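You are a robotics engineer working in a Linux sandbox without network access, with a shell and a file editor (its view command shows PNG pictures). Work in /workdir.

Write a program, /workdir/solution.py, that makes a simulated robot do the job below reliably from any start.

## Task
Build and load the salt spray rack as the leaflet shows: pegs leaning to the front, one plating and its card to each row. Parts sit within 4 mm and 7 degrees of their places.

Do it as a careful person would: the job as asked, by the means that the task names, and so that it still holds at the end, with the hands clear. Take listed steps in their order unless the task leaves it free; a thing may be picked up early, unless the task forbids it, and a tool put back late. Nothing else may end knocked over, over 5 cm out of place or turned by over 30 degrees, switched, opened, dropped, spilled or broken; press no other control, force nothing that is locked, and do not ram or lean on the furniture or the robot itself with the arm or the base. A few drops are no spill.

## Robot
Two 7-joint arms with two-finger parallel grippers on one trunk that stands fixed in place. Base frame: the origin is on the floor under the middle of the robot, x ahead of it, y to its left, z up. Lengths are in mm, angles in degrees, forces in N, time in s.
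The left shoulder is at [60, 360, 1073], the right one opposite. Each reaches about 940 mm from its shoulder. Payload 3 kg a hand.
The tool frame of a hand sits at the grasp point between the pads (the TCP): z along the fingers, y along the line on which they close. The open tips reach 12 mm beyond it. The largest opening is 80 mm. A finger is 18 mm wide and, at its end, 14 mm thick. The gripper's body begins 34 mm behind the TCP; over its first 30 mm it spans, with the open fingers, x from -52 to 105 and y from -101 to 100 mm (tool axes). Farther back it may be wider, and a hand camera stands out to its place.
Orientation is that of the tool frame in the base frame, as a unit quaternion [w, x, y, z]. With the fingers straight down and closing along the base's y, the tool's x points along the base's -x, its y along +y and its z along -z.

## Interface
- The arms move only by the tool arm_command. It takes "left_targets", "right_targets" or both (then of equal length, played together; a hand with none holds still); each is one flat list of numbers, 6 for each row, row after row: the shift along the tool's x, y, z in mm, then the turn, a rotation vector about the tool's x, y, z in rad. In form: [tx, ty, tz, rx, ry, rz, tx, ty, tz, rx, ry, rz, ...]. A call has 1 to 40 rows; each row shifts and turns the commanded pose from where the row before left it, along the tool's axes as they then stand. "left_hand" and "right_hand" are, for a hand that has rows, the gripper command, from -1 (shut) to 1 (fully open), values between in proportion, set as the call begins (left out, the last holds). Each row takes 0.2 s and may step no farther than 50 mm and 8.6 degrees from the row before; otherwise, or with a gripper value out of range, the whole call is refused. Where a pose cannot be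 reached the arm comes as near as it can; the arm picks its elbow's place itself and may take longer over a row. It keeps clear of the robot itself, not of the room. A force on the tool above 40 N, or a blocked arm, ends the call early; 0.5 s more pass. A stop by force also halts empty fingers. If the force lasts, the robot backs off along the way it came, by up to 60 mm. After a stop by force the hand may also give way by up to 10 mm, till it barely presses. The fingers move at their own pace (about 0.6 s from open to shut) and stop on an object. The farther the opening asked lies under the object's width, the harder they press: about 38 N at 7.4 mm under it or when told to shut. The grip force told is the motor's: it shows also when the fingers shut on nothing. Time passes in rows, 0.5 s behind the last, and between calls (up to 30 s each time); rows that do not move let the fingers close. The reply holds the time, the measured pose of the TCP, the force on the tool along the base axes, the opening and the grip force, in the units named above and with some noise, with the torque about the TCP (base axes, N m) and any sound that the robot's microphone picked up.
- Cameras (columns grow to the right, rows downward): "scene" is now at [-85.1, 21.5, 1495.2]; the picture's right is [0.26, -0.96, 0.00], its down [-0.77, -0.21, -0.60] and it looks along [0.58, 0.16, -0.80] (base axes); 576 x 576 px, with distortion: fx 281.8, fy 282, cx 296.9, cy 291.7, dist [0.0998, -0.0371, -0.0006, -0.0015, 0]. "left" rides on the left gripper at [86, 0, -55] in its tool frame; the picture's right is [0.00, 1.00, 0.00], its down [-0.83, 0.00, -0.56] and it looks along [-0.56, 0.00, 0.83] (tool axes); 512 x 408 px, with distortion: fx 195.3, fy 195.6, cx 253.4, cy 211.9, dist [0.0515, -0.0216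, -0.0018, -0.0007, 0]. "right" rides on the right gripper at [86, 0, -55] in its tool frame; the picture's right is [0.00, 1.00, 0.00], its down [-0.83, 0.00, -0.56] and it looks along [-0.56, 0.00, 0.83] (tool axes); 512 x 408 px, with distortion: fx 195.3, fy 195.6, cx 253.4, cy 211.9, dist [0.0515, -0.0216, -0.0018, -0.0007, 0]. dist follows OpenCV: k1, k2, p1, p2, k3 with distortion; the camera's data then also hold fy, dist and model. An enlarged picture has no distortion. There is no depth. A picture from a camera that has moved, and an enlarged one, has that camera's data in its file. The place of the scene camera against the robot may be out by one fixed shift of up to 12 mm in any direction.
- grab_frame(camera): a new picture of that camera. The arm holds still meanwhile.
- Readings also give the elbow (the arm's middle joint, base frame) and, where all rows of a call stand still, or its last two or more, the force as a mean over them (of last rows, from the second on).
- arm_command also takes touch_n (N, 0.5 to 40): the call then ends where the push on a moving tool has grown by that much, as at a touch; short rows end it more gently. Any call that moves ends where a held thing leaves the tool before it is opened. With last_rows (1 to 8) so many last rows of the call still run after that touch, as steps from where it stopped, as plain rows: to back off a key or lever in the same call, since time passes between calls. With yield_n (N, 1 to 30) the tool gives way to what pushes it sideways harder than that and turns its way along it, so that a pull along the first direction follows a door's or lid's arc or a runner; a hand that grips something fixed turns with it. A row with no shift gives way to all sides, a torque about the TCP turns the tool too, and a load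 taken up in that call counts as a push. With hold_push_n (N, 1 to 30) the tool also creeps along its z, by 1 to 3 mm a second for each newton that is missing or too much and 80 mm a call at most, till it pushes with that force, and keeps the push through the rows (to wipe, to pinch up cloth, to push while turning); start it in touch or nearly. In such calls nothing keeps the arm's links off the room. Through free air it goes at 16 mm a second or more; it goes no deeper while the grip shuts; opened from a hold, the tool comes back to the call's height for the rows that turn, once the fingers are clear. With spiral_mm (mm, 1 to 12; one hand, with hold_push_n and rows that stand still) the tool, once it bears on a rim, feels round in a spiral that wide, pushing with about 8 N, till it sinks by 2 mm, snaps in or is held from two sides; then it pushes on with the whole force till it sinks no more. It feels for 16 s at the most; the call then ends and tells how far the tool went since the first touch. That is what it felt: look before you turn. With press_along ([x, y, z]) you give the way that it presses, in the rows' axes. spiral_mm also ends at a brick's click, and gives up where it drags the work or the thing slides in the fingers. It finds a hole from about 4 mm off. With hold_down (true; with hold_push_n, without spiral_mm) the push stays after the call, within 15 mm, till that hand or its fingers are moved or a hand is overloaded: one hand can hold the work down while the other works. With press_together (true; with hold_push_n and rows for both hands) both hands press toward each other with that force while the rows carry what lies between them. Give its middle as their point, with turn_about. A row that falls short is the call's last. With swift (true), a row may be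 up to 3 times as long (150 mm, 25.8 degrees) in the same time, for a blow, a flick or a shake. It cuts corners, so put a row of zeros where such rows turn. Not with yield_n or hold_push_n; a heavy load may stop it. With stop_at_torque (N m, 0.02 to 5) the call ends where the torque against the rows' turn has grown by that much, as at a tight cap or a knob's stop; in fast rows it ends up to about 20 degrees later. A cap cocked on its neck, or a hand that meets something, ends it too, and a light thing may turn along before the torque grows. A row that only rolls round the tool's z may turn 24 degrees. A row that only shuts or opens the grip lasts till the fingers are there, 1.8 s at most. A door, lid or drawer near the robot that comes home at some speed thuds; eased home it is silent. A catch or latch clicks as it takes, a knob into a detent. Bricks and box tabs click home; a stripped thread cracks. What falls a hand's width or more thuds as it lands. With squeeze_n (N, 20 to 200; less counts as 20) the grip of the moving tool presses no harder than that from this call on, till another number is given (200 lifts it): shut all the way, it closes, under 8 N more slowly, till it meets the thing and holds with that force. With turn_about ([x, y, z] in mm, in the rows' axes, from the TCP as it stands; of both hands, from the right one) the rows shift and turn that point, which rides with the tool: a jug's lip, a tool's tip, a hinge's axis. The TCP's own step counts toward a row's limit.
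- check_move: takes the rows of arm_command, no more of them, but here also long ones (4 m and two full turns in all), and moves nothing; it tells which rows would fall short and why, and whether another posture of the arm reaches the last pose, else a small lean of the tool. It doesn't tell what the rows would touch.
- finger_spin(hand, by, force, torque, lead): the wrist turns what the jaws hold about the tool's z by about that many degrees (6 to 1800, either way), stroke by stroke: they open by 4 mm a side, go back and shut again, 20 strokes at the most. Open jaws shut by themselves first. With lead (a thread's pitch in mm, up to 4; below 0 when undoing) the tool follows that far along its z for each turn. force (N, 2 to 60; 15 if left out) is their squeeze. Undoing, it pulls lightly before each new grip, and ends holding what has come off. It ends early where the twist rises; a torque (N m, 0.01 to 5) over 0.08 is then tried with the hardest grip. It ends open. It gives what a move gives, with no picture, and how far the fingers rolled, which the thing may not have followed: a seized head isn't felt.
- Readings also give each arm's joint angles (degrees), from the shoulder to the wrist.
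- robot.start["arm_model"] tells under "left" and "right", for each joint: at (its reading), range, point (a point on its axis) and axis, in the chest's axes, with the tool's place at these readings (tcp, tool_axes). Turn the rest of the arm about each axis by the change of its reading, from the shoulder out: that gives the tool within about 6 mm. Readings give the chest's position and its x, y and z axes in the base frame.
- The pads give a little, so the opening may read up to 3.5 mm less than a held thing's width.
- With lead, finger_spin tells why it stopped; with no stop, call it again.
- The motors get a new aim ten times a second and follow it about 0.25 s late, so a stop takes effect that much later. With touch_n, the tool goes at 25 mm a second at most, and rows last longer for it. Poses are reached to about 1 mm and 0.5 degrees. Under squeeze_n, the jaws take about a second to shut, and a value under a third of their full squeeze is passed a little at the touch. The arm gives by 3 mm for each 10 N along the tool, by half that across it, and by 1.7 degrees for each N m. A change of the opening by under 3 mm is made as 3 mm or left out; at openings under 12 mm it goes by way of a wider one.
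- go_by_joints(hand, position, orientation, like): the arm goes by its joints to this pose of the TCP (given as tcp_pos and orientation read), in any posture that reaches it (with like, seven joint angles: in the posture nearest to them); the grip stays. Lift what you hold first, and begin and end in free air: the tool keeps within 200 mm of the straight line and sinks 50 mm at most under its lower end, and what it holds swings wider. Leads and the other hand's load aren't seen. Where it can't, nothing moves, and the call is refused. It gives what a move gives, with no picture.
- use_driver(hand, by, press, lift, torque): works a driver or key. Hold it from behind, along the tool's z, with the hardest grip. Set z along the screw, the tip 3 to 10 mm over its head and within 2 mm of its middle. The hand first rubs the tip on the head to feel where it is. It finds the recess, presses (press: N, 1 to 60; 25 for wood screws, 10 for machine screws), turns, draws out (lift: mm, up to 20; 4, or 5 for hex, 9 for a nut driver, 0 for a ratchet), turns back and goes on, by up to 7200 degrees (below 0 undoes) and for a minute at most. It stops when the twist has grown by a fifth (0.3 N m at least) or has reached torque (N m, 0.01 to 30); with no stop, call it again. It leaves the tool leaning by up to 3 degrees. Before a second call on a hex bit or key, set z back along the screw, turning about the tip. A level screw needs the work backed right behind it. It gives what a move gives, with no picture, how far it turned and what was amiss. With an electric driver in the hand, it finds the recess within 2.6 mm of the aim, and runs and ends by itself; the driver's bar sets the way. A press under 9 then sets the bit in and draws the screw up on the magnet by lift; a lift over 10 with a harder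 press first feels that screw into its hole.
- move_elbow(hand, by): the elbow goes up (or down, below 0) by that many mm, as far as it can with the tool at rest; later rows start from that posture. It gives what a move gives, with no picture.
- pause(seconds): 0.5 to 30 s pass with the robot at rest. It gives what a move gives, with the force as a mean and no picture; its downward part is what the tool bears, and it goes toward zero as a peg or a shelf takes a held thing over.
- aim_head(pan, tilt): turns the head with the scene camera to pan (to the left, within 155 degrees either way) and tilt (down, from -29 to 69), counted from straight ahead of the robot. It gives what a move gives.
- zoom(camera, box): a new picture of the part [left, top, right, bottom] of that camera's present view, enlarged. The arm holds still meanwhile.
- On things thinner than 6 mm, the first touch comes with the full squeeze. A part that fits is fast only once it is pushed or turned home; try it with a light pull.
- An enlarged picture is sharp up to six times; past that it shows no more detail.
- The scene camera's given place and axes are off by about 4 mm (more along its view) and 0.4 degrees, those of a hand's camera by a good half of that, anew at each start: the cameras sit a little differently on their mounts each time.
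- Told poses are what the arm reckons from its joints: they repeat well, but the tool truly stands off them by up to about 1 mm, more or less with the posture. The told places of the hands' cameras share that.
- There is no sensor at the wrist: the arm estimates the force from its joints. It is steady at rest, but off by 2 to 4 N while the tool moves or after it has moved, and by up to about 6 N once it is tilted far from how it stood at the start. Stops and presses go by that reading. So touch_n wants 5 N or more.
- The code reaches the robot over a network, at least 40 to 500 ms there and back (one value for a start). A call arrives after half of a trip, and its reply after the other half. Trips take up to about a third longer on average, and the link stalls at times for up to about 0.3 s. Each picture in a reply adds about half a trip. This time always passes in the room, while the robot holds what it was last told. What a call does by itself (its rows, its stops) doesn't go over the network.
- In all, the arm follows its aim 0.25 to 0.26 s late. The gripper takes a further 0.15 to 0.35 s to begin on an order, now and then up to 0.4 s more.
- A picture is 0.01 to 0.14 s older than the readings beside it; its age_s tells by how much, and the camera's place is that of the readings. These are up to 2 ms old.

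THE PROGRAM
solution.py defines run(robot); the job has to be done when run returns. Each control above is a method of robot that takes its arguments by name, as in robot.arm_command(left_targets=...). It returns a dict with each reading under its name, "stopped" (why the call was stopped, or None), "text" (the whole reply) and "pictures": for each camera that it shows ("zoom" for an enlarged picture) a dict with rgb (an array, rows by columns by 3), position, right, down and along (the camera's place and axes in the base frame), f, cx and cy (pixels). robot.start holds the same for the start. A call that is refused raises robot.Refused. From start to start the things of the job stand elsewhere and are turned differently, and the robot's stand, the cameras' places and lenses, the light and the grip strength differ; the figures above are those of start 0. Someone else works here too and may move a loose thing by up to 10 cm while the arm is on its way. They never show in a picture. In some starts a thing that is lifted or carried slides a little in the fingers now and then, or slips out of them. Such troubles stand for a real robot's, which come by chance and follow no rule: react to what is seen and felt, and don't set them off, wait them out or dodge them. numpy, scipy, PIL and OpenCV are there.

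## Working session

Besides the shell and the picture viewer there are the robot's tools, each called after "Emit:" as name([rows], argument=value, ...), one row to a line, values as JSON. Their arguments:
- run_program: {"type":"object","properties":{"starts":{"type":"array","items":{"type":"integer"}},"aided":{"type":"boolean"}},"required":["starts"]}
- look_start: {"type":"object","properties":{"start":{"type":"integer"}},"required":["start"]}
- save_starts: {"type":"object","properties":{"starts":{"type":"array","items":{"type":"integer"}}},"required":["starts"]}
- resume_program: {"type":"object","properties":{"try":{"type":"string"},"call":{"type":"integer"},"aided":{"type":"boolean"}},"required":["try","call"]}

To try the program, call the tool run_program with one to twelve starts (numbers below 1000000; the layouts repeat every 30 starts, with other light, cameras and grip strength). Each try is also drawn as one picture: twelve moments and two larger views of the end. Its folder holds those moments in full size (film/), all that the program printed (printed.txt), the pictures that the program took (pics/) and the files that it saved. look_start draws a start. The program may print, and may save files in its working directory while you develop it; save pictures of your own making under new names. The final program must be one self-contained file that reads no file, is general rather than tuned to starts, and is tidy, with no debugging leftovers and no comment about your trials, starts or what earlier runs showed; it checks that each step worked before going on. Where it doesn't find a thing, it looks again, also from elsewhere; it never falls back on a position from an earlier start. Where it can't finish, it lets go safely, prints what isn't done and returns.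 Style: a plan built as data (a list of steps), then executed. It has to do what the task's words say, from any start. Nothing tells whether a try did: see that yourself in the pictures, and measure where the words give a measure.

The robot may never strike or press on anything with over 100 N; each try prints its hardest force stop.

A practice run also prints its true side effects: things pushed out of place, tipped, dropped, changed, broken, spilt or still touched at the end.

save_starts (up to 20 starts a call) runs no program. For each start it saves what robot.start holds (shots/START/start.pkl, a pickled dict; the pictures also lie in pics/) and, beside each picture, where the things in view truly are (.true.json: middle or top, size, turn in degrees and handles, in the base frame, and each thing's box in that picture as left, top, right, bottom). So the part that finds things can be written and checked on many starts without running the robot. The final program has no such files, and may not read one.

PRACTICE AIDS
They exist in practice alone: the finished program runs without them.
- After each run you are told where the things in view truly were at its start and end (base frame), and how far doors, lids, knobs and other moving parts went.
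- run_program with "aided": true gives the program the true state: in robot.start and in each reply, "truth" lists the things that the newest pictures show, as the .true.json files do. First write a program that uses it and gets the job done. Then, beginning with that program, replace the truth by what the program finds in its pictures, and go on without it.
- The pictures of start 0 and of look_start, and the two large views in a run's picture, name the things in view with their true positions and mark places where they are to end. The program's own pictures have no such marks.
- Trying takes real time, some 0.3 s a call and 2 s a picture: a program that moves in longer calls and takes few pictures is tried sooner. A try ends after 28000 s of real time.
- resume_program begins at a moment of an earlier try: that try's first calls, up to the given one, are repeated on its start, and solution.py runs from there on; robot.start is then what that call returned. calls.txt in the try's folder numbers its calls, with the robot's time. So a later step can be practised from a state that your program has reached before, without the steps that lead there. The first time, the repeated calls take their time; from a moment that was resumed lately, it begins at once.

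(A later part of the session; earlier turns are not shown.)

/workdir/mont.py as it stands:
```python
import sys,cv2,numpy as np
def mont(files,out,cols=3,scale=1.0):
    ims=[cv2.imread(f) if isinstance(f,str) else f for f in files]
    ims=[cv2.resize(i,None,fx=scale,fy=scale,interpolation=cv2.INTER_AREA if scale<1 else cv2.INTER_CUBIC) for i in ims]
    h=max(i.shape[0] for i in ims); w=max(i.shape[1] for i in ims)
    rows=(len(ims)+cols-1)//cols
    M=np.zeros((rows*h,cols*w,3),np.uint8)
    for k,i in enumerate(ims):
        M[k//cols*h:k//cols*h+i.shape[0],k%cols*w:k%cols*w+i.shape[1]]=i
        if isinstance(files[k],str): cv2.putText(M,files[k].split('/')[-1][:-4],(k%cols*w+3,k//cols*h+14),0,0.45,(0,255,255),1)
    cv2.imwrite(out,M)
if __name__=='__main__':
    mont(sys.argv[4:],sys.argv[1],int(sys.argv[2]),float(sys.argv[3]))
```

```bash
cd /workdir && for s in 27 25 1; do echo == $s; grep -n -E "card" runs/025_start$s/log.txt | grep -v -E "check_hold|measure|detect" | cut -c1-150 | awk '{$1=$1};1'| grep -A40 "practice drop" | grep -v "from its place" | head -42; done
```

```text
== 27
927:>>> green card: practice drop
930: fit#365 review card [-4.4 1.3 -0.5 0. 0. -5.1] sup 0.97 f 367
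932: fit#366 review card [-1.6 1.1 -0.2 0. -0. 2. ] sup 0.99 f 367
935: hunt#367 card green ['0.49[707.8 -5.9 775.4 -98.4 -0. 0. ]'] 4.9s
938: hunt#368 card green ['0.68[705.5 -5.9 770.7 -87. 0. 0.2]'] 2.1s
943: fit#369 sight card [-0.4 -0.6 -0.2 0. -0. -0.3] sup 0.55 f 840
944:>>> green card: the part is not where it was seen
948: fit#370 review card [ 1. -0.1 0.3 -0. 0. -1.4] sup 0.90 f 325
951: hunt#371 card green ['0.67[706.1 -5.7 770.1 92.6 -0.1 -0.1]'] 3.1s
954: hunt#372 card green ['0.64A[705.8 -6.1 770.6 92.4 -0. -0.8]'] 1.9s
956: fit#373 review card [-0.8 -0.7 0. 0. -0. -0.1] sup 1.00 f 242
958: fit#374 review card [ 0.4 -0.4 0.1 0. 0. 1.7] sup 0.78 f 242
961: hunt#375 card green ['0.59[705.6 -6.3 772.8 90.8 -0. 0.1]'] 2.7s
964: hunt#376 card green ['0.68[705.7 -5.6 770.9 92.8 -0. -0.3]'] 2.3s
969: fit#377 sight card [-0.3 -0.4 -0.3 0. -0. -0.2] sup 0.55 f 838
970:>>> green card: the part is not where it was seen
973: fit#378 review card [ 0.9 0.7 0.1 -0. 0. -0.3] sup 0.90 f 323
976: hunt#379 card green ['0.70[706.1 -5.6 770.3 -87.8 0. 0.1]'] 3.1s
979: hunt#380 card green ['0.69[705.3 -6.2 771. -87. 0.1 0.2]'] 1.9s
984: fit#381 sight card [-0.2 0.2 -0.3 0. -0. -0.2] sup 0.55 f 833
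985:>>> green card: the part is not where it was seen
988: fit#382 review card [ 0.1 -0.3 0.2 -0. 0. 1. ] sup 0.62 f 316
991: hunt#383 card green ['0.69[705.3 -6.7 771.1 -87.5 0. 0.2]'] 2.6s
994: hunt#384 card green ['0.65A[705.8 -5.9 770.5 92.4 -0.1 -0.7]'] 1.7s
996: fit#385 review card [-1.2 -1.4 -0. 0. -0. -0.8] sup 0.93 f 243
998: fit#386 review card [-0.3 -0.6 0.1 0. 0. 1.3] sup 0.75 f 243
1001: hunt#387 card green ['0.61A[ 699.3 -9.5 793.6 -100. 17.1 9.4]'] 2.4s
1004: hunt#388 card green ['0.67[705.3 -5.8 770.7 -86.8 0.1 -0. ]'] 2.6s
1009: fit#389 sight card [-0.3 -0.6 -0. 0. -0. -0.2] sup 0.55 f 839
1010:>>> green card: the part is not where it was seen
1013: fit#390 review card [ 0.9 2. -0.2 -0. -0. 0.2] sup 0.87 f 323
1016: hunt#391 card green ['0.68[705.2 -4.4 772.8 93.7 -0. -0.2]'] 2.7s
1019: hunt#392 card green ['0.68[706.4 -5.7 770. 93.8 -0. -0. ]'] 2.9s
1024: fit#393 sight card [-0.9 -0.8 0.4 0. -0. -0.9] sup 0.55 f 837
1025:>>> green card: the part is not where it was seen
1028: fit#394 review card [-0.4 -0.6 0. 0. -0. 0.1] sup 0.91 f 325
1031: hunt#395 card green ['0.69[705. -5.2 772.4 93.6 0. -0.2]'] 4.8s
1034: hunt#396 card green ['0.71[705.7 -5.9 770.3 -87.3 0. 0.2]'] 2.8s
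1039: fit#397 sight card [-0.3 -0.3 0.2 0. -0. -0. ] sup 0.57 f 844
1042: fit#398 sight card [ 0.3 0.1 0.1 -0. 0. -0. ] sup 0.86 f 751
--
1095:>>> red card: practice drop
== 25
956:>>> green card: practice drop
962: fit#367 review card [-1.7 -0.5 -0.2 -0. -0. -0.3] sup 0.82 f 324
964: fit#368 review card [-1.3 -1.5 -0.2 -0. -0. 0.4] sup 0.73 f 324
967: hunt#369 card green ['0.82[ 556.9 -149.4 751. 58. -0.1 -90. ]'] 2.9s
970: hunt#370 card green ['0.77[ 557. -150.9 753.3 58.2 0. -90. ]'] 3.1s
977: fit#371 sight card [-1.4 1.3 -0.6 0. 0. -0.1] sup 0.66 f 980
978:>>> green card: the part is not where it was seen
982: fit#372 review card [-0. -1.2 0.1 0. -0. 2.7] sup 0.64 f 317
984: fit#373 review card [-0.1 -0.1 -0.1 -0. -0. -3. ] sup 0.79 f 317
987: hunt#374 card green ['0.82[ 556.3 -150.5 752.9 58. -0. -90. ]'] 4.1s
990: hunt#375 card green ['0.83[ 556.4 -150.6 752.3 -121.8 -0. -90.1]'] 2.8s
997: fit#376 sight card [ 0.1 0.2 0.3 -0. 0. -0.1] sup 0.97 f 980
1000: fit#377 sight card [ 0.4 -0.2 -0.2 -0. -0. -0. ] sup 0.49 f 863
1001:>>> green card: the part is not where it was seen
1005: fit#378 review card [-0.8 -0.4 -0.1 0. -0. 2.1] sup 0.71 f 317
1007: fit#379 review card [-0.1 -0.7 0. 0. -0. -1.1] sup 0.71 f 317
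1010: hunt#380 card green ['0.82[ 555.8 -150.8 752.7 58. -0. -89.9]'] 4.2s
1013: hunt#381 card green ['0.78[ 556.7 -150.6 753.3 58. -0. -90. ]'] 3.0s
1020: fit#382 sight card [-0.2 0. -0.6 -0. 0. 0.2] sup 0.97 f 980
1023: fit#383 sight card [ 0.4 0.2 -0.1 -0. -0. -0.1] sup 0.55 f 862
1024:>>> green card: the part is not where it was seen
1028: fit#384 review card [ 1.3 -2.5 -0. -0. -0. -5.9] sup 0.66 f 350
1030: fit#385 review card [ 2.1 -0.5 0.6 0. 0. 3.9] sup 0.64 f 350
1033: hunt#386 card green ['0.83[ 556.6 -150.4 751.7 -121.6 0. -90. ]'] 4.8s
1036: hunt#387 card green ['0.80[ 556.7 -150.3 752.9 -121.9 0. -90.1]'] 3.3s
1043: fit#388 sight card [-0. -0.3 -0.3 0. -0. -0. ] sup 0.96 f 980
1046: fit#389 sight card [ 0.4 -0. -0.2 -0. -0. -0.1] sup 0.73 f 870
1065: hunt#395 card green ['1.01[ 432.6 -132. 755.5 59.7 0. -90. ]'] 3.1s
1070: fit#396 sight card [-0.2 0.7 -0.5 0. 0. -0.1] sup 1.00 f 980
1073: fit#397 sight card [-0.3 -0.2 -0. -0. 0. -0. ] sup 1.00 f 782
1104: fit#412 sight card [-2.2 1.6 -0.4 -0. 0. 0.6] sup 1.00 f 980
1106:1318s r free_card/seize/feel 15 [ 574.8 -199.1 795.4] err [-0.6 -0.3 -0.6 0.1 0.3 -0. ] w 30.2 0.1 F [-0.9, 1.3, -0.3] q [-10, 30, 25, 127, -2
1107: fit#413 sight card [-0.1 -0.1 0.2 -0. 0. -0. ] sup 0.93 f 846
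1109:1320s r free_card/seize/grip 1 [ 574.7 -199.1 795.1] err [ 0.1 -0.1 0.3 -0. 0. 0. ] w 23.5 12.2 F [-0.8, 1.4, -0.4] q [-10, 30, 25, 127, -2
1110:1322s r free_card/drag_stand/feel 10 [ 553.4 -216. 795.4] err [ 0.1 0.6 -0.3 -0.2 -0.1 -0.1] w 23.5 11.7 F [-2.2, 2.7, -0.7] q [-17, 29, 30, 1
1111:1324s r free_card/drag_stand/grip 1 [ 553.5 -216.1 795.3] err [-0.1 -0.1 0.1 -0. -0. 0.1] w 30.7 0.1 F [-2.2, 2.6, -0.6] q [-17, 29, 30, 132
1119: fit#415 sight card [-4.5 3.9 -0.3 -0. -0. 0.9] sup 0.93 f 631
1122: fit#416 sight card [-0.6 -0.4 1.2 -0. -0. -0. ] sup 0.93 f 674
1154: fit#431 sight card [-0.2 -0.4 -0. -0. 0. 3.2] sup 1.00 f 980
--
1164:>>> blue card: practice drop
1168: hunt#433 card blue ['0.86A[ 531.9 -208.3 764.3 -102.3 0.3 -50.5]'] 3.1s
== 1
838:>>> green card: practice drop
842: fit#329 review card [-3.2 1.2 -0.3 0. -0. -3.5] sup 0.85 f 368
844: fit#330 review card [ 2.3 -0.9 0.4 -0. -0. -0.3] sup 0.92 f 368
847: hunt#331 card green ['0.90[ 732.5 -85.9 752.7 -104.6 0.1 -90. ]'] 4.6s
851: hunt#332 card green ['0.83[ 732.1 -86.5 752.4 -105.1 0. -90. ]'] 4.7s
856: fit#333 sight card [-0.5 -0.4 -0.5 -0. 0. 0.1] sup 1.00 f 980
859: fit#334 sight card [0.4 0.3 0.2 0. 0. 0. ] sup 0.92 f 780
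889: fit#349 sight card [-0.2 -0.6 0.5 0. -0. -0.3] sup 1.00 f 980
891:905s r free_card/seize/feel 14 [ 758.9 -137.5 795. ] err [ 0.2 0. 0.1 0.3 0.1 -0. ] w 29.9 0.1 F [1.9, 0.1, 4.4] q [13, 54, 6, 78, -7, 49, 3
892: fit#350 sight card [-0.2 -0.1 -0. 0. -0. -0.1] sup 0.85 f 830
894:906s r free_card/seize/grip 1 [ 759. -137.6 795.3] err [-0.1 -0.1 -0.3 0. 0. 0. ] w 23.5 21.6 F [1.6, 0.9, 3.3] q [13, 54, 6, 78, -7, 49, 3
895:908s r free_card/drag_stand/feel 10 [ 750.9 -138.9 795.3] err [-0.2 0.1 0. -0.3 -0.3 -0.1] w 23.5 22.7 F [-0.3, -0.5, 2.7] q [9, 53, 12, 81, -
896:909s r free_card/drag_stand/grip 1 [ 750.9 -138.9 795.3] err [ 0. 0. 0. -0. 0. -0.] w 31.3 0.0 F [0.3, -0.3, 1.9] q [9, 53, 12, 81, -13, 48, 1
903: fit#352 sight card [-0.9 -1.7 0.4 0.1 -0. -1.3] sup 1.00 f 828
906: fit#353 sight card [-0.3 -0.5 0.2 0. 0. 0. ] sup 1.00 f 738
913:>>> red card: practice drop
918: hunt#354 card red ['0.91[ 717.5 -46.2 752.3 -177.6 0. -89.9]'] 2.2s
923: hunt#355 card red ['0.82[ 716.8 -46.8 753.7 -177.6 -0. -90. ]'] 2.3s
931: fit#356 sight card [ 0.5 -0. -1.4 0. -0.2 -0. ] sup 0.98 f 980
934: fit#357 sight card [ 0.6 -0.1 -0.3 0.1 -0. 0. ] sup 0.80 f 818
953: hunt#363 card red ['0.90[607.2 -57.2 755.9 -0.3 -0. -90. ]'] 2.1s
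959: fit#364 sight card [ 0.2 0.7 -0.3 -0.2 0. 0.1] sup 0.95 f 980
962: fit#365 sight card [ 0.1 -0.1 0. 0.1 0. 0. ] sup 0.89 f 980
993: fit#380 sight card [-0.9 0.1 0.1 -0.1 -0. 3.8] sup 0.74 f 980
996: fit#381 sight card [ 0.3 0.2 -0.2 -0.1 0. -0.5] sup 0.93 f 980
1003:>>> blue card: practice drop
1009: hunt#382 card blue ['0.88[ 706.3 -154. 752.5 25.2 -0.1 -90. ]'] 2.5s
1013: hunt#383 card blue ['0.90[ 706.1 -154. 752.7 -154.8 0.2 -90.1]'] 2.1s
1021: fit#384 sight card [ 0.7 -0.1 -0.7 0. -0. -0. ] sup 0.59 f 980
1022:>>> blue card: the part is not where it was seen
1026: hunt#385 card blue ['0.97[ 705.9 -154.8 753.8 -155. 0. -90. ]'] 2.1s
1034: fit#386 sight card [ 0.7 0.9 -1.7 0. -0. 0. ] sup 0.55 f 980
1035:>>> blue card: the part is not where it was seen
1039: hunt#387 card blue ['0.95[ 706.8 -153.4 752. 25.4 -0.1 -90. ]'] 2.2s
1047: fit#388 sight card [ 0. -0.7 -0.2 0. -0. -0.3] sup 0.58 f 980
1048:>>> blue card: the part is not where it was seen
1052: hunt#389 card blue ['0.98[ 706. -155. 753.6 25.1 -0. -90. ]'] 2.2s
1060: fit#390 sight card [ 1. 0.7 -1.5 0. -0. -0.1] sup 0.58 f 980
1063: fit#391 sight card [-0.3 -0. -0.3 0.1 -0.2 -0.4] sup 0.94 f 830
1082: hunt#397 card blue ['0.81[607.4 -56.7 758.4 30.5 -0. -90. ]'] 2.2s
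1088: fit#398 sight card [-0.7 0.6 -2.7 0. 0. -0.3] sup 1.00 f 980
1091: fit#399 sight card [ 0.6 -0.3 0.6 -0. 0. 0. ] sup 1.00 f 788
```

```bash
cd /workdir && python3 mont.py /tmp/m.png 4 0.9 runs/025_start5/f373.jpg runs/025_start5/f374.jpg runs/025_start27/f369.jpg runs/025_start27/f397.jpg runs/025_start25/f371.jpg runs/025_start25/f377.jpg runs/025_start1/f384.jpg runs/025_start1/f386.jpg; grep -n -E "card" runs/025_start27/log.txt | grep -v -E "check_hold|measure|detect" | cut -c1-170 | awk '{$1=$1};1'| grep -A60 "red card: practice drop" | grep -v "from its place" | head -32
```

```text
1095:>>> red card: practice drop
1099: hunt#418 card red ['0.97[708.6 -45.1 752.4 125.1 -0. -90. ]'] 2.9s
1107: fit#419 sight card [ 0.4 -0.1 0.9 0. 0. -0.3] sup 0.66 f 980
1108:>>> red card: the part is not where it was seen
1113: hunt#420 card red ['1.00[708.7 -46.1 751.7 -55.1 -0. -90. ]'] 2.8s
1122: fit#421 sight card [ 0.2 1.1 1.5 0. 0. -0.1] sup 0.66 f 980
1125: fit#422 sight card [-0.6 -0.6 -0.2 -0. 0.1 0.1] sup 0.79 f 875
1130:>>> red card: the fingers did not close on the part
1135: hunt#423 card red ['0.97[708.7 -44.8 752. -55.1 0. -90. ]'] 3.0s
1144: fit#424 sight card [ 0.2 -0. 1.1 -0. 0. 0. ] sup 0.72 f 827
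1147:>>> red card: the hand touched something on its way down
1154: fit#425 sight card [ 0.3 0.1 0.5 0. 0. -0.1] sup 0.67 f 980
1157: fit#426 sight card [-0.9 -0.7 -0.5 -0. 0.1 0. ] sup 0.81 f 884
1176: hunt#432 card red ['0.97[605.1 -56.1 755. -60.4 -0. -90. ]'] 2.8s
1183: fit#433 sight card [ 0.1 -0.7 -0.4 -0. 0. -0.1] sup 0.99 f 980
1186: fit#434 sight card [ 0. -0.2 -0.1 -0. 0. -0. ] sup 0.99 f 790
1222: fit#449 sight card [ 0.6 0.5 0.7 0. -0. 3.1] sup 1.00 f 980
1225: fit#450 sight card [-0.1 -0.2 -0.5 -0. -0. 0.1] sup 0.78 f 788
```

View /tmp/m.png

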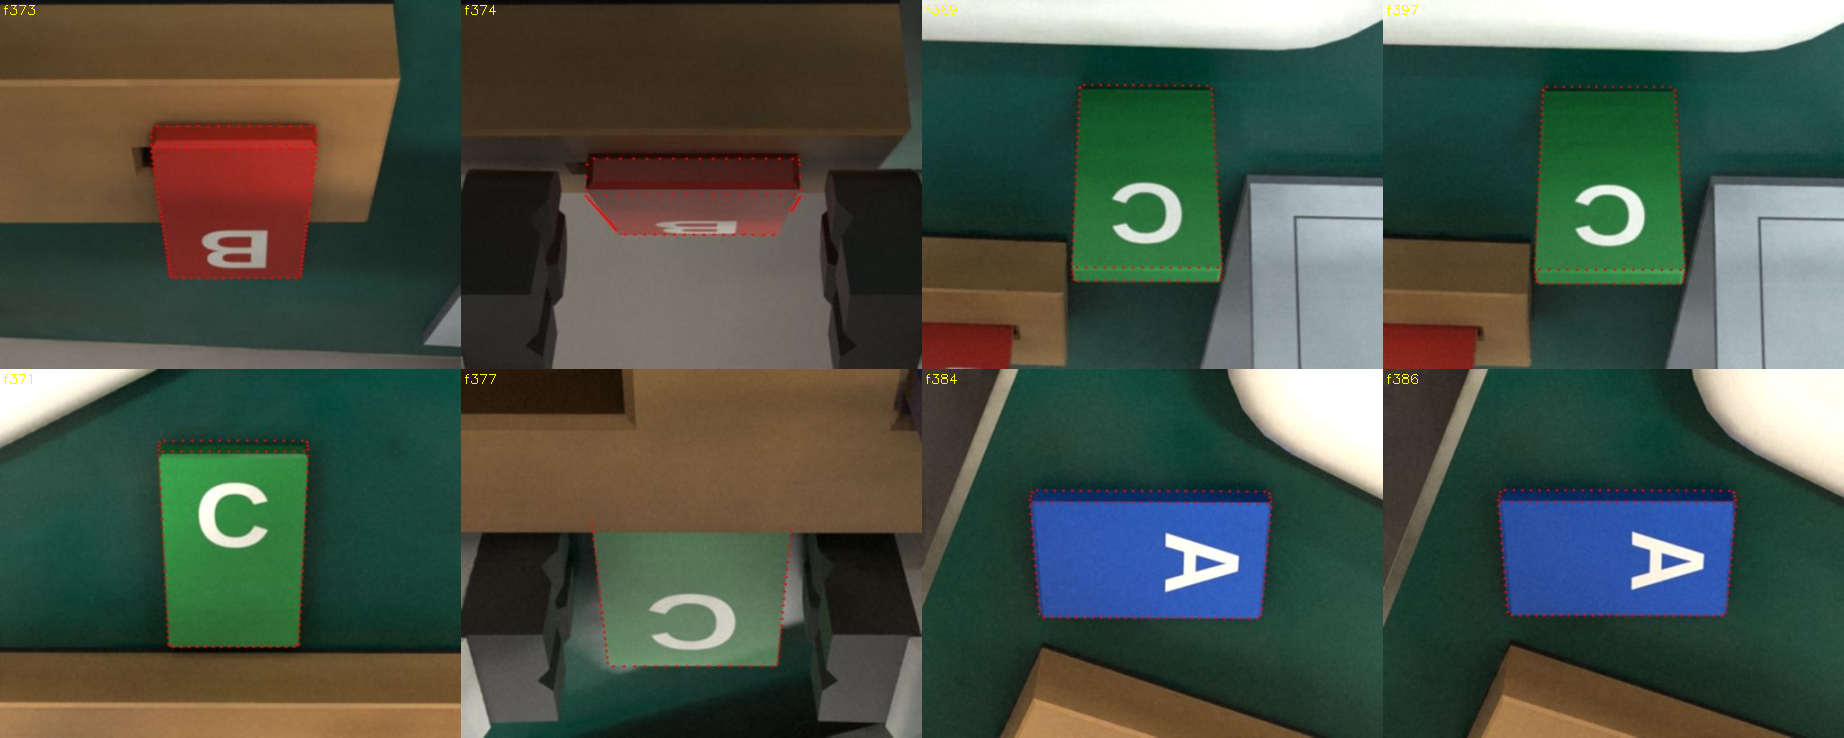

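```bash
cd /workdir && sed -n 1118,1160p runs/025_start27/log.txt | grep -v -E "costs|hunt|truth|colour" | sed -E 's/ q \[[^]]*\]//; s/  +/ /g' | cut -c1-230; echo; grep -n "force on the tool" runs/025_start{1,27}/log.txt | grep -v "changed by as much" | cut -c1-300; grep -n -i -E "stopped" runs/025_start{1,27}/log.txt | grep -v "changed by as much" | sed -E 's/ q \[[^]]*\]//; s/  +/ /g'| cut -c1-300
```

```text
1233s l travel/go/go 21 [ 328.2 700.4 1128.5] err [ 1.1 1.5 1.5 0.1 -0.3 -0.2] w 79.7 0.0 F [0.5, 0.0, 0.3] 
 to_take right [ 708.7 -46.1 760.9 -145.1 -0. -180. ] tilt 0 w 24.0 cramp 6.3 6.9s
1238s r travel/go/go 22 [705.1 -44.8 825.7] err [ 2.2 3.1 0.2 -0.1 0.2 -0.3] w 79.6 0.1 F [-0.3, 1.7, -1.9] 
1240s r take/seize/grip 1 [705.1 -45.1 825.7] err [ 0.2 -0.2 0. 0.1 0. 0.1] w 31.3 0.1 F [-0.3, 1.7, -2.0] 
 fit#421 sight card [ 0.2 1.1 1.5 0. 0. -0.1] sup 0.66 f 980
1243s r take/seize/feel 13 [709.9 -44. 762.9] err [-1.4 0.2 -0.5 0. -0.2 -0.3] w 31.3 0.1 F [-3.5, 1.1, -0.5] 
 fit#422 sight card [-0.6 -0.6 -0.2 -0. 0.1 0.1] sup 0.79 f 875
1244s r take/seize/feel 1 [708.7 -45.7 762.8] err [-0.3 -0.3 -0.6 0. 0.2 0.4] w 31.3 0.1 F [-1.2, 2.2, 0.9] 
1245s r take/seize/grip 1 [708.2 -46. 762.8] err [ 0.6 0. 0. -0. -0. 0. ] w 27.5 0.1 F [-1.9, 0.7, -1.7] stopped in row 1 (right hand): the force on the tool passed its limit at 40 N (the readings are from after the
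1246s r take/seize/grip 1 [708.2 -46.1 762.8] err [ 0.1 -0.1 0. -0. -0. 0. ] w 30.6 0.0 F [-1.3, 1.3, -2.6] 
>>> red card: the fingers did not close on the part
1248s r see_through/recover/feel 3 [707.4 -45.4 802.9] err [ 0.3 1. -0.1 0. 0. 0. ] w 30.6 0.0 F [-1.7, 0.8, -1.5] 
1250s r travel/go/go 6 [721.7 -44.4 971.2] err [ 0. -0.1 -0.2 -0.1 0. 0.1] w 30.6 0.0 F [-0.6, 1.2, -3.0] 
1252s r hand_view/overlook/grip 1 [721.7 -44.8 970.8] err [-0. -0.4 0.4 0. 0. -0.1] w 80.1 0.1 F [0.2, 1.9, -3.0] 
1256s r travel/go/go 14 [ 707.2 -102.6 942.4] err [ 0.5 -0.3 -0. 0.2 -0.1 0.1] w 80.1 0.0 F [-0.8, 1.6, -0.3] 
 to_seat None 0.3s
 to_take right [ 713.7 -41.4 764.1 -145.1 30. 180. ] tilt 30 w 24.0 cramp 5.2 3.0s
1261s r raise_elbow [ 707.2 -102.6 942.4] elbow [312.2, -336.1, 1279.0] [306.1, -322.8, 1284.1] 
1264s r travel/go/go 10 [712.8 -42.1 828.4] err [ 1.3 -0. 0.1 -0. 0.2 -0.2] w 80.1 0.0 F [0.2, 1.8, -0.7] 
1265s r take/seize/grip 1 [712.8 -42.1 828.4] err [ 0. 0. -0. -0. 0. -0.1] w 31.3 0.2 F [0.1, 1.8, -0.7] 
 fit#424 sight card [ 0.2 -0. 1.1 -0. 0. 0. ] sup 0.72 f 827
1268s r take/seize/feel 13 [714.3 -40.7 774.4] err [-5.3 0.4 -7.6 0.2 0.1 0.2] w 31.3 0.0 F [-0.2, 0.8, 0.5] stopped in row 13 (right hand): the force on the tool changed by as much as was asked; the commanded pose now 
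>>> red card: the hand touched something on its way down
1271s r see_through/recover/feel 3 [713.9 -41.4 814.5] err [ 0.6 -0.3 -0.4 0. 0. 0. ] w 31.3 0.1 F [0.8, 0.1, -1.9] 
 to_seat None 0.2s
 to_take right [ 708.9 -44.9 762.3 -145.1 -0.1 180. ] tilt 0 w 24.0 cramp 13.4 0.9s
1273s r travel/go/go 6 [708.6 -44.5 827.1] err [ 0.1 0.5 0.2 -0. 0.2 -0.3] w 31.3 0.1 F [-0.4, 2.6, -2.1] 
 fit#425 sight card [ 0.3 0.1 0.5 0. 0. -0.1] sup 0.67 f 980
1277s r take/seize/feel 13 [709.2 -44.6 762.8] err [-0.1 0.1 -0. 0.1 -0.2 0. ] w 31.3 0.1 F [-0.4, 0.3, -1.0] 
 fit#426 sight card [-0.9 -0.7 -0.5 -0. 0.1 0. ] sup 0.81 f 884
1278s r take/seize/grip 1 [709.2 -44.7 762.8] err [ 0.1 -0.1 -0. -0.1 -0.1 0. ] w 23.1 17.5 F [0.0, 0.5, -1.8] 
1279s r lift/go/go 2 [709. -45.1 797.6] err [ 0.4 -0.2 0.2 0. 0. 0. ] w 23.1 17.4 F [-1.4, 0.9, -1.5] 

runs/025_start1/log.txt:1062:1100s r take/seize/feel 15 [ 706.9 -153.9  762.3] err [-0.   0.4 -1.1  0.1  0.  -0. ] w 46.9 0.0 F [-0.2, 0.6, 1.4] q [25, 48, -8, 94, 10, 38, -13] stopped in row 15 (right hand): the force on the tool passed its limit at 40 N (the readings are from after th
runs/025_start27/log.txt:1128:1245s r take/seize/grip 1 [708.2 -46.  762.8] err [ 0.6  0.   0.  -0.  -0.   0. ] w 27.5 0.1 F [-1.9, 0.7, -1.7] q [10, 57, 20, 80, -24, 47, 3] stopped in row 1 (right hand): the force on the tool passed its limit at 40 N (the readings are from after the
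runs/025_start1/log.txt:1062:1100s r take/seize/feel 15 [ 706.9 -153.9 762.3] err [-0. 0.4 -1.1 0.1 0. -0. ] w 46.9 0.0 F [-0.2, 0.6, 1.4] stopped in row 15 (right hand): the force on the tool passed its limit at 40 N (the readings are from after th
runs/025_start27/log.txt:73:90s l lift/go/go 4 [452.9 169.4 837.6] err [ 0.2 0.4 0. -0. -0. 0.2] w 9.9 0.1 F [0.1, -0.2, -1.6] stopped in row 4 (left hand): the held thing left the tool; the commanded pose is now the measured one
runs/025_start27/log.txt:1128:1245s r take/seize/grip 1 [708.2 -46. 762.8] err [ 0.6 0. 0. -0. -0. 0. ] w 27.5 0.1 F [-1.9, 0.7, -1.7] stopped in row 1 (right hand): the force on the tool passed its limit at 40 N (the readings are from after the
```

```bash
cd /workdir && n=$(grep -n "back bar: practice drop" runs/025_start20/log.txt | cut -d: -f1); sed -n "$n,+48p" runs/025_start20/log.txt | grep -v -E "colour|raise_elbow" | sed -E 's/ q \[[^]]*\]//; s/  +/ /g; s/stopped in row/STOP/; s/the force on the tool changed.*//' | cut -c1-200
```

```text
>>> back bar: practice drop
302s l travel/go/go 11 [ 399.4 464.7 1043. ] err [-0.7 0.5 -0.5 -0.1 0. -0.1] w 57.7 0.0 F [-2.4, 0.4, -0.7] 
304s l hand_view/overlook/grip 1 [ 399.1 464.7 1043.2] err [ 0.2 -0.2 -0.2 0.1 -0. 0.1] w 79.8 0.0 F [-2.1, 0.4, -0.6] 
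309s l travel/go/go 14 [ 491.7 397.6 1082.4] err [ 0.1 0.1 0.2 0.1 0.1 -0.1] w 79.8 0.1 F [-1.5, -0.9, -0.2] 
 hunt#80 bar white ['0.89[457.4 350. 763.5 -7.2 0. 90.1]'] 9.7s
 truth [([458.0, 348.0, 762.0], -7.0, 90)]
323s l travel/go/go 20 [ 455.8 349.8 1026. ] err [-0.2 0.7 -1.3 0.2 -0.1 -0. ] w 79.8 0.1 F [-0.8, -1.2, 0.4] 
327s l travel/go/go 14 [455.3 504.7 935.2] err [-0.4 -1.2 1. 0.2 0.1 -0.2] w 79.8 0.0 F [-1.3, -2.8, 0.4] 
 hunt#81 bar white ['0.90[457.7 347.7 760.3 -7.5 0.1 89.9]'] 11.3s
 truth [([458.0, 348.0, 762.0], -7.0, 90)]
 costs []
 to_seat None 0.0s
 costs [ 33.1 99.7 124.2 134.1 136.4]
 to_take left [ 532.6 326.6 762.7 82.5 0.1 -179.9] tilt 0 w 32.6 cramp 4.0 4.3s
340s l travel/go/go 7 [533.3 326.2 828.1] err [-0.3 0.7 -0.4 -0.1 0.2 -0.1] w 79.8 0.0 F [-1.5, -0.9, 0.0] 
341s l take/seize/grip 1 [533.3 326.2 828.3] err [ 0. -0. -0.2 -0. -0. 0. ] w 39.9 0.1 F [-1.2, -1.1, -0.2] 
 fit#82 sight bar [0.7 1.8 2.5 0.3 0. 0. ] sup 0.93 f 297
345s l take/seize/feel 13 [532.7 328.4 765.1] err [-0.2 -0.6 0. -0.1 -0. -0.1] w 39.9 0.1 F [-2.1, -0.1, 0.9] 
 fit#83 sight bar [ 0.1 -0. -0.1 0.1 0.2 -0.1] sup 0.97 f 244
347s l take/seize/grip 1 [532.8 328.5 765.3] err [ 0.1 0.1 -0.2 -0.1 -0.1 0.5] w 32.9 31.4 F [-1.8, -0.8, 0.2] 
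348s l lift/go/go 2 [533.2 328.7 799.9] err [ 0.3 0.4 0.4 0.2 -0.2 0. ] w 32.9 30.8 F [-1.1, -0.7, -1.9] 
 fit#84 check_hold bar [ 0.1 -0.1 0.1 0.3 -0. -0.2] sup 0.89 f 238
 fit#85 check_hold bar [ 0.1 -0.1 0.3 0.3 0.2 -0.2] sup 0.92 f 238
 fit#86 check_hold bar [ 0. -0.3 0.4 0.8 -0. 0.2] sup 0.93 f 238
 fit#87 check_hold bar [ 0.4 -0.1 0. 0.3 0.1 -0.2] sup 0.89 f 238
 fit#88 check_hold bar [ 0.1 -0.4 0.3 0.7 0. 0.2] sup 0.94 f 238
 costs [3.4 3.8 4. 4.1 4.1]
 costs [11.3 11.8 11.8 12.1 12.2]
 to_bench [583.4 400.8 764.9 119.8 0.1 179.7] tilt 0 w 32.6 cramp 0.0 5.8s
354s l travel/go/go 7 [582.8 400.9 800.5] err [ 0.3 -0.5 -0.6 0. 0.1 -0. ] w 32.9 31.1 F [-0.1, 0.7, -1.7] 
357s l move_aside/set_down/feel 16 [583.6 400.4 765.3] err [ -0.5 0. -12.4 0.2 -0. -0.2] w 32.9 30.4 F [-2.5, -1.3, -1.8] STOP 14 (left hand): 
358s l set_down/release/grip 1 [583.6 400.5 765.3] err [ 0.1 0. -0. 0. -0. 0. ] w 38.8 0.0 F [-2.0, -1.3, -0.7] 
360s l release/go/go 3 [583. 400.8 815.1] err [ 0.6 -0.3 0.2 -0.1 -0.1 -0. ] w 38.8 0.0 F [-0.8, -1.1, 0.2] 
363s l travel/go/go 12 [619.6 481.5 936.5] err [-0.6 -0.4 -0.3 -0.1 0.2 -0. ] w 38.8 0.0 F [0.0, -1.2, -2.4] 
365s l hand_view/overlook/grip 1 [619.8 481.4 936.4] err [ 0.1 0.2 0.1 0. 0. -0. ] w 80.1 0.1 F [-0.3, -1.9, -2.0] 
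368s l travel/go/go 6 [ 512.1 374.6 1024.9] err [ 1.1 -0.8 -0.2 0.3 -0. -0.1] w 80.1 0.0 F [1.0, -0.8, 0.2] 
 hunt#89 bar white ['0.97[510.6 372.9 762.5 30.4 0.1 90.2]'] 9.4s
 truth [([511.0, 371.0, 762.0], 31.0, 90)]
 costs []
 to_seat None 0.0s
 costs [ 10.3 33.7 40.9 55.8 191.6]
 to_take left [ 584.3 399.6 767.7 120.3 -30.2 -179.9] tilt 30 w 32.6 cramp 1.0 3.5s
382s l travel/go/go 13 [584.7 398.1 832.9] err [-1.2 -0.5 -0.9 0.2 -0.3 0.1] w 80.1 0.1 F [-2.0, -0.5, 0.9] 
383s l take/seize/grip 1 [584.6 398.1 832.9] err [ 0. -0.1 0. -0.1 0.1 0.1] w 39.9 0.0 F [-2.0, -0.6, 1.0] 
 fit#90 sight bar [-0.2 -1.3 0.4 0.2 0. 0.1] sup 0.91 f 309
```

```bash
cd /workdir && n=$(grep -n "back bar: practice drop" runs/025_start20/log.txt | cut -d: -f1); sed -n "$((n+49)),+62p" runs/025_start20/log.txt | grep -v -E "colour|raise_elbow|check_hold|/grip" | sed -E 's/ q \[[^]]*\]//; s/  +/ /g; s/stopped in row/STOP/; s/the force on the tool changed.*//' | cut -c1-180
```

```text
387s l take/seize/feel 14 [584.7 398. 779.4] err [ 5. 0.3 -10. 0.1 0. 0.3] w 39.9 0.1 F [-1.5, -1.4, -0.8] STOP 14 (left hand): 
>>> back bar: the hand touched something on its way down
390s l see_through/recover/feel 3 [583.8 398.2 819.5] err [ 0.6 -0.7 0.2 -0.2 -0. -0. ] w 39.9 0.0 F [-0.4, -1.2, -1.3] 
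 costs []
 to_seat None 0.0s
 costs [ 16.6 32. 39.5 54.4 189.9]
 to_take left [584. 398.4 768.3 120.5 -30.3 180. ] tilt 30 w 32.6 cramp 9.0 0.3s
391s l travel/go/go 2 [584.4 398.3 833.3] err [-0.2 0.2 -0.2 0.2 0. -0.2] w 39.9 0.1 F [-2.7, -1.1, -2.7] 
 fit#91 sight bar [-1.5 2. 0.1 0. -0.1 0.7] sup 0.90 f 309
395s l take/seize/feel 14 [583. 401.8 781. ] err [ 6.3 0.9 -10.9 -0. -0.1 -0.1] w 39.9 0.0 F [-1.4, -1.4, -0.8] STOP 14 (left hand): 
>>> back bar: the hand touched something on its way down
397s l see_through/recover/feel 3 [582.2 401.7 820.9] err [ 0.2 -0.7 0.3 -0.1 0.1 0.1] w 39.9 0.0 F [-1.4, 0.0, -0.3] 
 costs []
 to_seat None 0.0s
 costs [ 24.6 32. 39.9 54.7 189.9]
 to_take left [582.2 401.4 768.4 121.2 -30.3 179.9] tilt 30 w 32.6 cramp 17.0 0.3s
399s l travel/go/go 2 [582.4 400.9 833. ] err [-0.7 0. 0.1 -0.1 -0. -0. ] w 39.9 0.1 F [-1.3, 0.5, -0.8] 
 fit#92 sight bar [-1.8 3.3 0.5 0. -0.1 0.8] sup 0.86 f 309
403s l take/seize/feel 14 [579.8 405.5 779.9] err [ 5.4 -0.3 -9.5 0.2 0. -0.3] w 39.9 0.0 F [-1.5, -1.0, -1.0] STOP 14 (left hand): 
>>> back bar: the hand touched something on its way down
405s l see_through/recover/feel 3 [579.9 406. 820.6] err [ 0.7 0.4 -0.4 -0.1 -0.1 -0. ] w 39.9 0.1 F [-1.4, -1.5, -1.1] 
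 costs []
 to_seat None 0.0s
 costs [ 24.6 32. 40.2 55. 189.9]
 to_take left [580. 405.8 769. 122.1 -30.3 179.9] tilt 30 w 32.6 cramp 17.0 0.3s
407s l travel/go/go 2 [579.5 405.9 834.1] err [ 0.4 -0.2 0.1 -0.1 -0. 0.2] w 39.9 0.1 F [-1.7, -1.1, -0.6] 
 fit#93 sight bar [-1.2 1.5 0.2 0.1 0. 0.9] sup 0.90 f 309
411s l take/seize/feel 15 [578.8 407.8 778.7] err [ 4.1 0.1 -8.7 -0.1 -0.1 0.1] w 39.9 0.1 F [0.4, -0.8, 0.0] STOP 15 (left hand): 
>>> back bar: the hand touched something on its way down
414s l see_through/recover/feel 3 [578.1 407.9 818.9] err [ 0.5 -0.5 0.1 -0. 0. 0. ] w 39.9 0.0 F [-2.9, 0.3, -0.9] 
 costs []
 to_seat None 0.0s
 costs [ 24.6 32. 40.8 55.5 189.9]
 to_take left [578.3 408.4 769.1 123. -30.4 179.9] tilt 30 w 32.6 cramp 17.0 0.3s
415s l travel/go/go 2 [578.4 408.1 834.3] err [-0.2 0.1 -0.3 0.4 -0. -0.1] w 39.9 0.0 F [-0.9, -1.0, -0.3] 
 fit#94 sight bar [-0.9 2.6 -0.1 -0. -0.1 0.5] sup 0.88 f 309
419s l take/seize/feel 14 [577.3 412.6 779.5] err [ 5.8 0.7 -8.6 -0.3 0.4 0. ] w 39.9 0.1 F [-2.8, -0.6, -0.1] STOP 14 (left hand): 
>>> back bar: the hand touched something on its way down
 costs [8.5 9.1 9.2 9.2 9.3]
 to_seat left [ 537.1 -171.5 780.2 101.4 -0. 180. ] tilt 0 w 17.0 cramp 0.0 -> [538.7 207. 850.1 83.8 0. 165. ] tilt 15 w 17.0 cramp 0.8 0.9s
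426s l travel/go/go 23 [ 537.5 -171.7 847.3] err [-0.2 0.4 -2.1 0.1 -0.1 -0.1] w 39.9 0.1 F [-0.5, 0.3, 0.5] 
 fit#95 sight nut [-1. -1.1 0.3 0.1 0.1 -9.8] sup 0.93 f 980
431s l take/seize/feel 16 [ 536. -172.6 780.7] err [ 0.1 -0.1 -0.1 -0.4 -0.1 0.2] w 24.1 0.1 F [0.2, -0.9, -0.2] 
 fit#96 sight nut [ 0.1 -0.6 -0.1 0.1 0. 0.1] sup 0.91 f 756
434s l lift/go/go 2 [ 535.8 -172.4 815.5] err [ 0. -0.1 0.2 0. 0. -0. ] w 16.4 28.8 F [-0.6, -0.8, 1.0] 
438s l travel/go/go 14 [523.4 208.8 906.8] err [-0.6 -0.2 -0.6 0.2 0.2 -0.1] w 16.4 29.8 F [-1.2, -2.1, -2.9] 
 fit#102 aim bar [-0.5 -0.2 0. 0.2 0. 0.1] sup 0.88 f 348
441s l see_through/insert/feel 7 [530.7 207.8 876.7] err [-0.4 -0.5 0.6 -0.1 0. -0.1] w 16.4 29.2 F [-0.7, -2.2, -0.5] 
```

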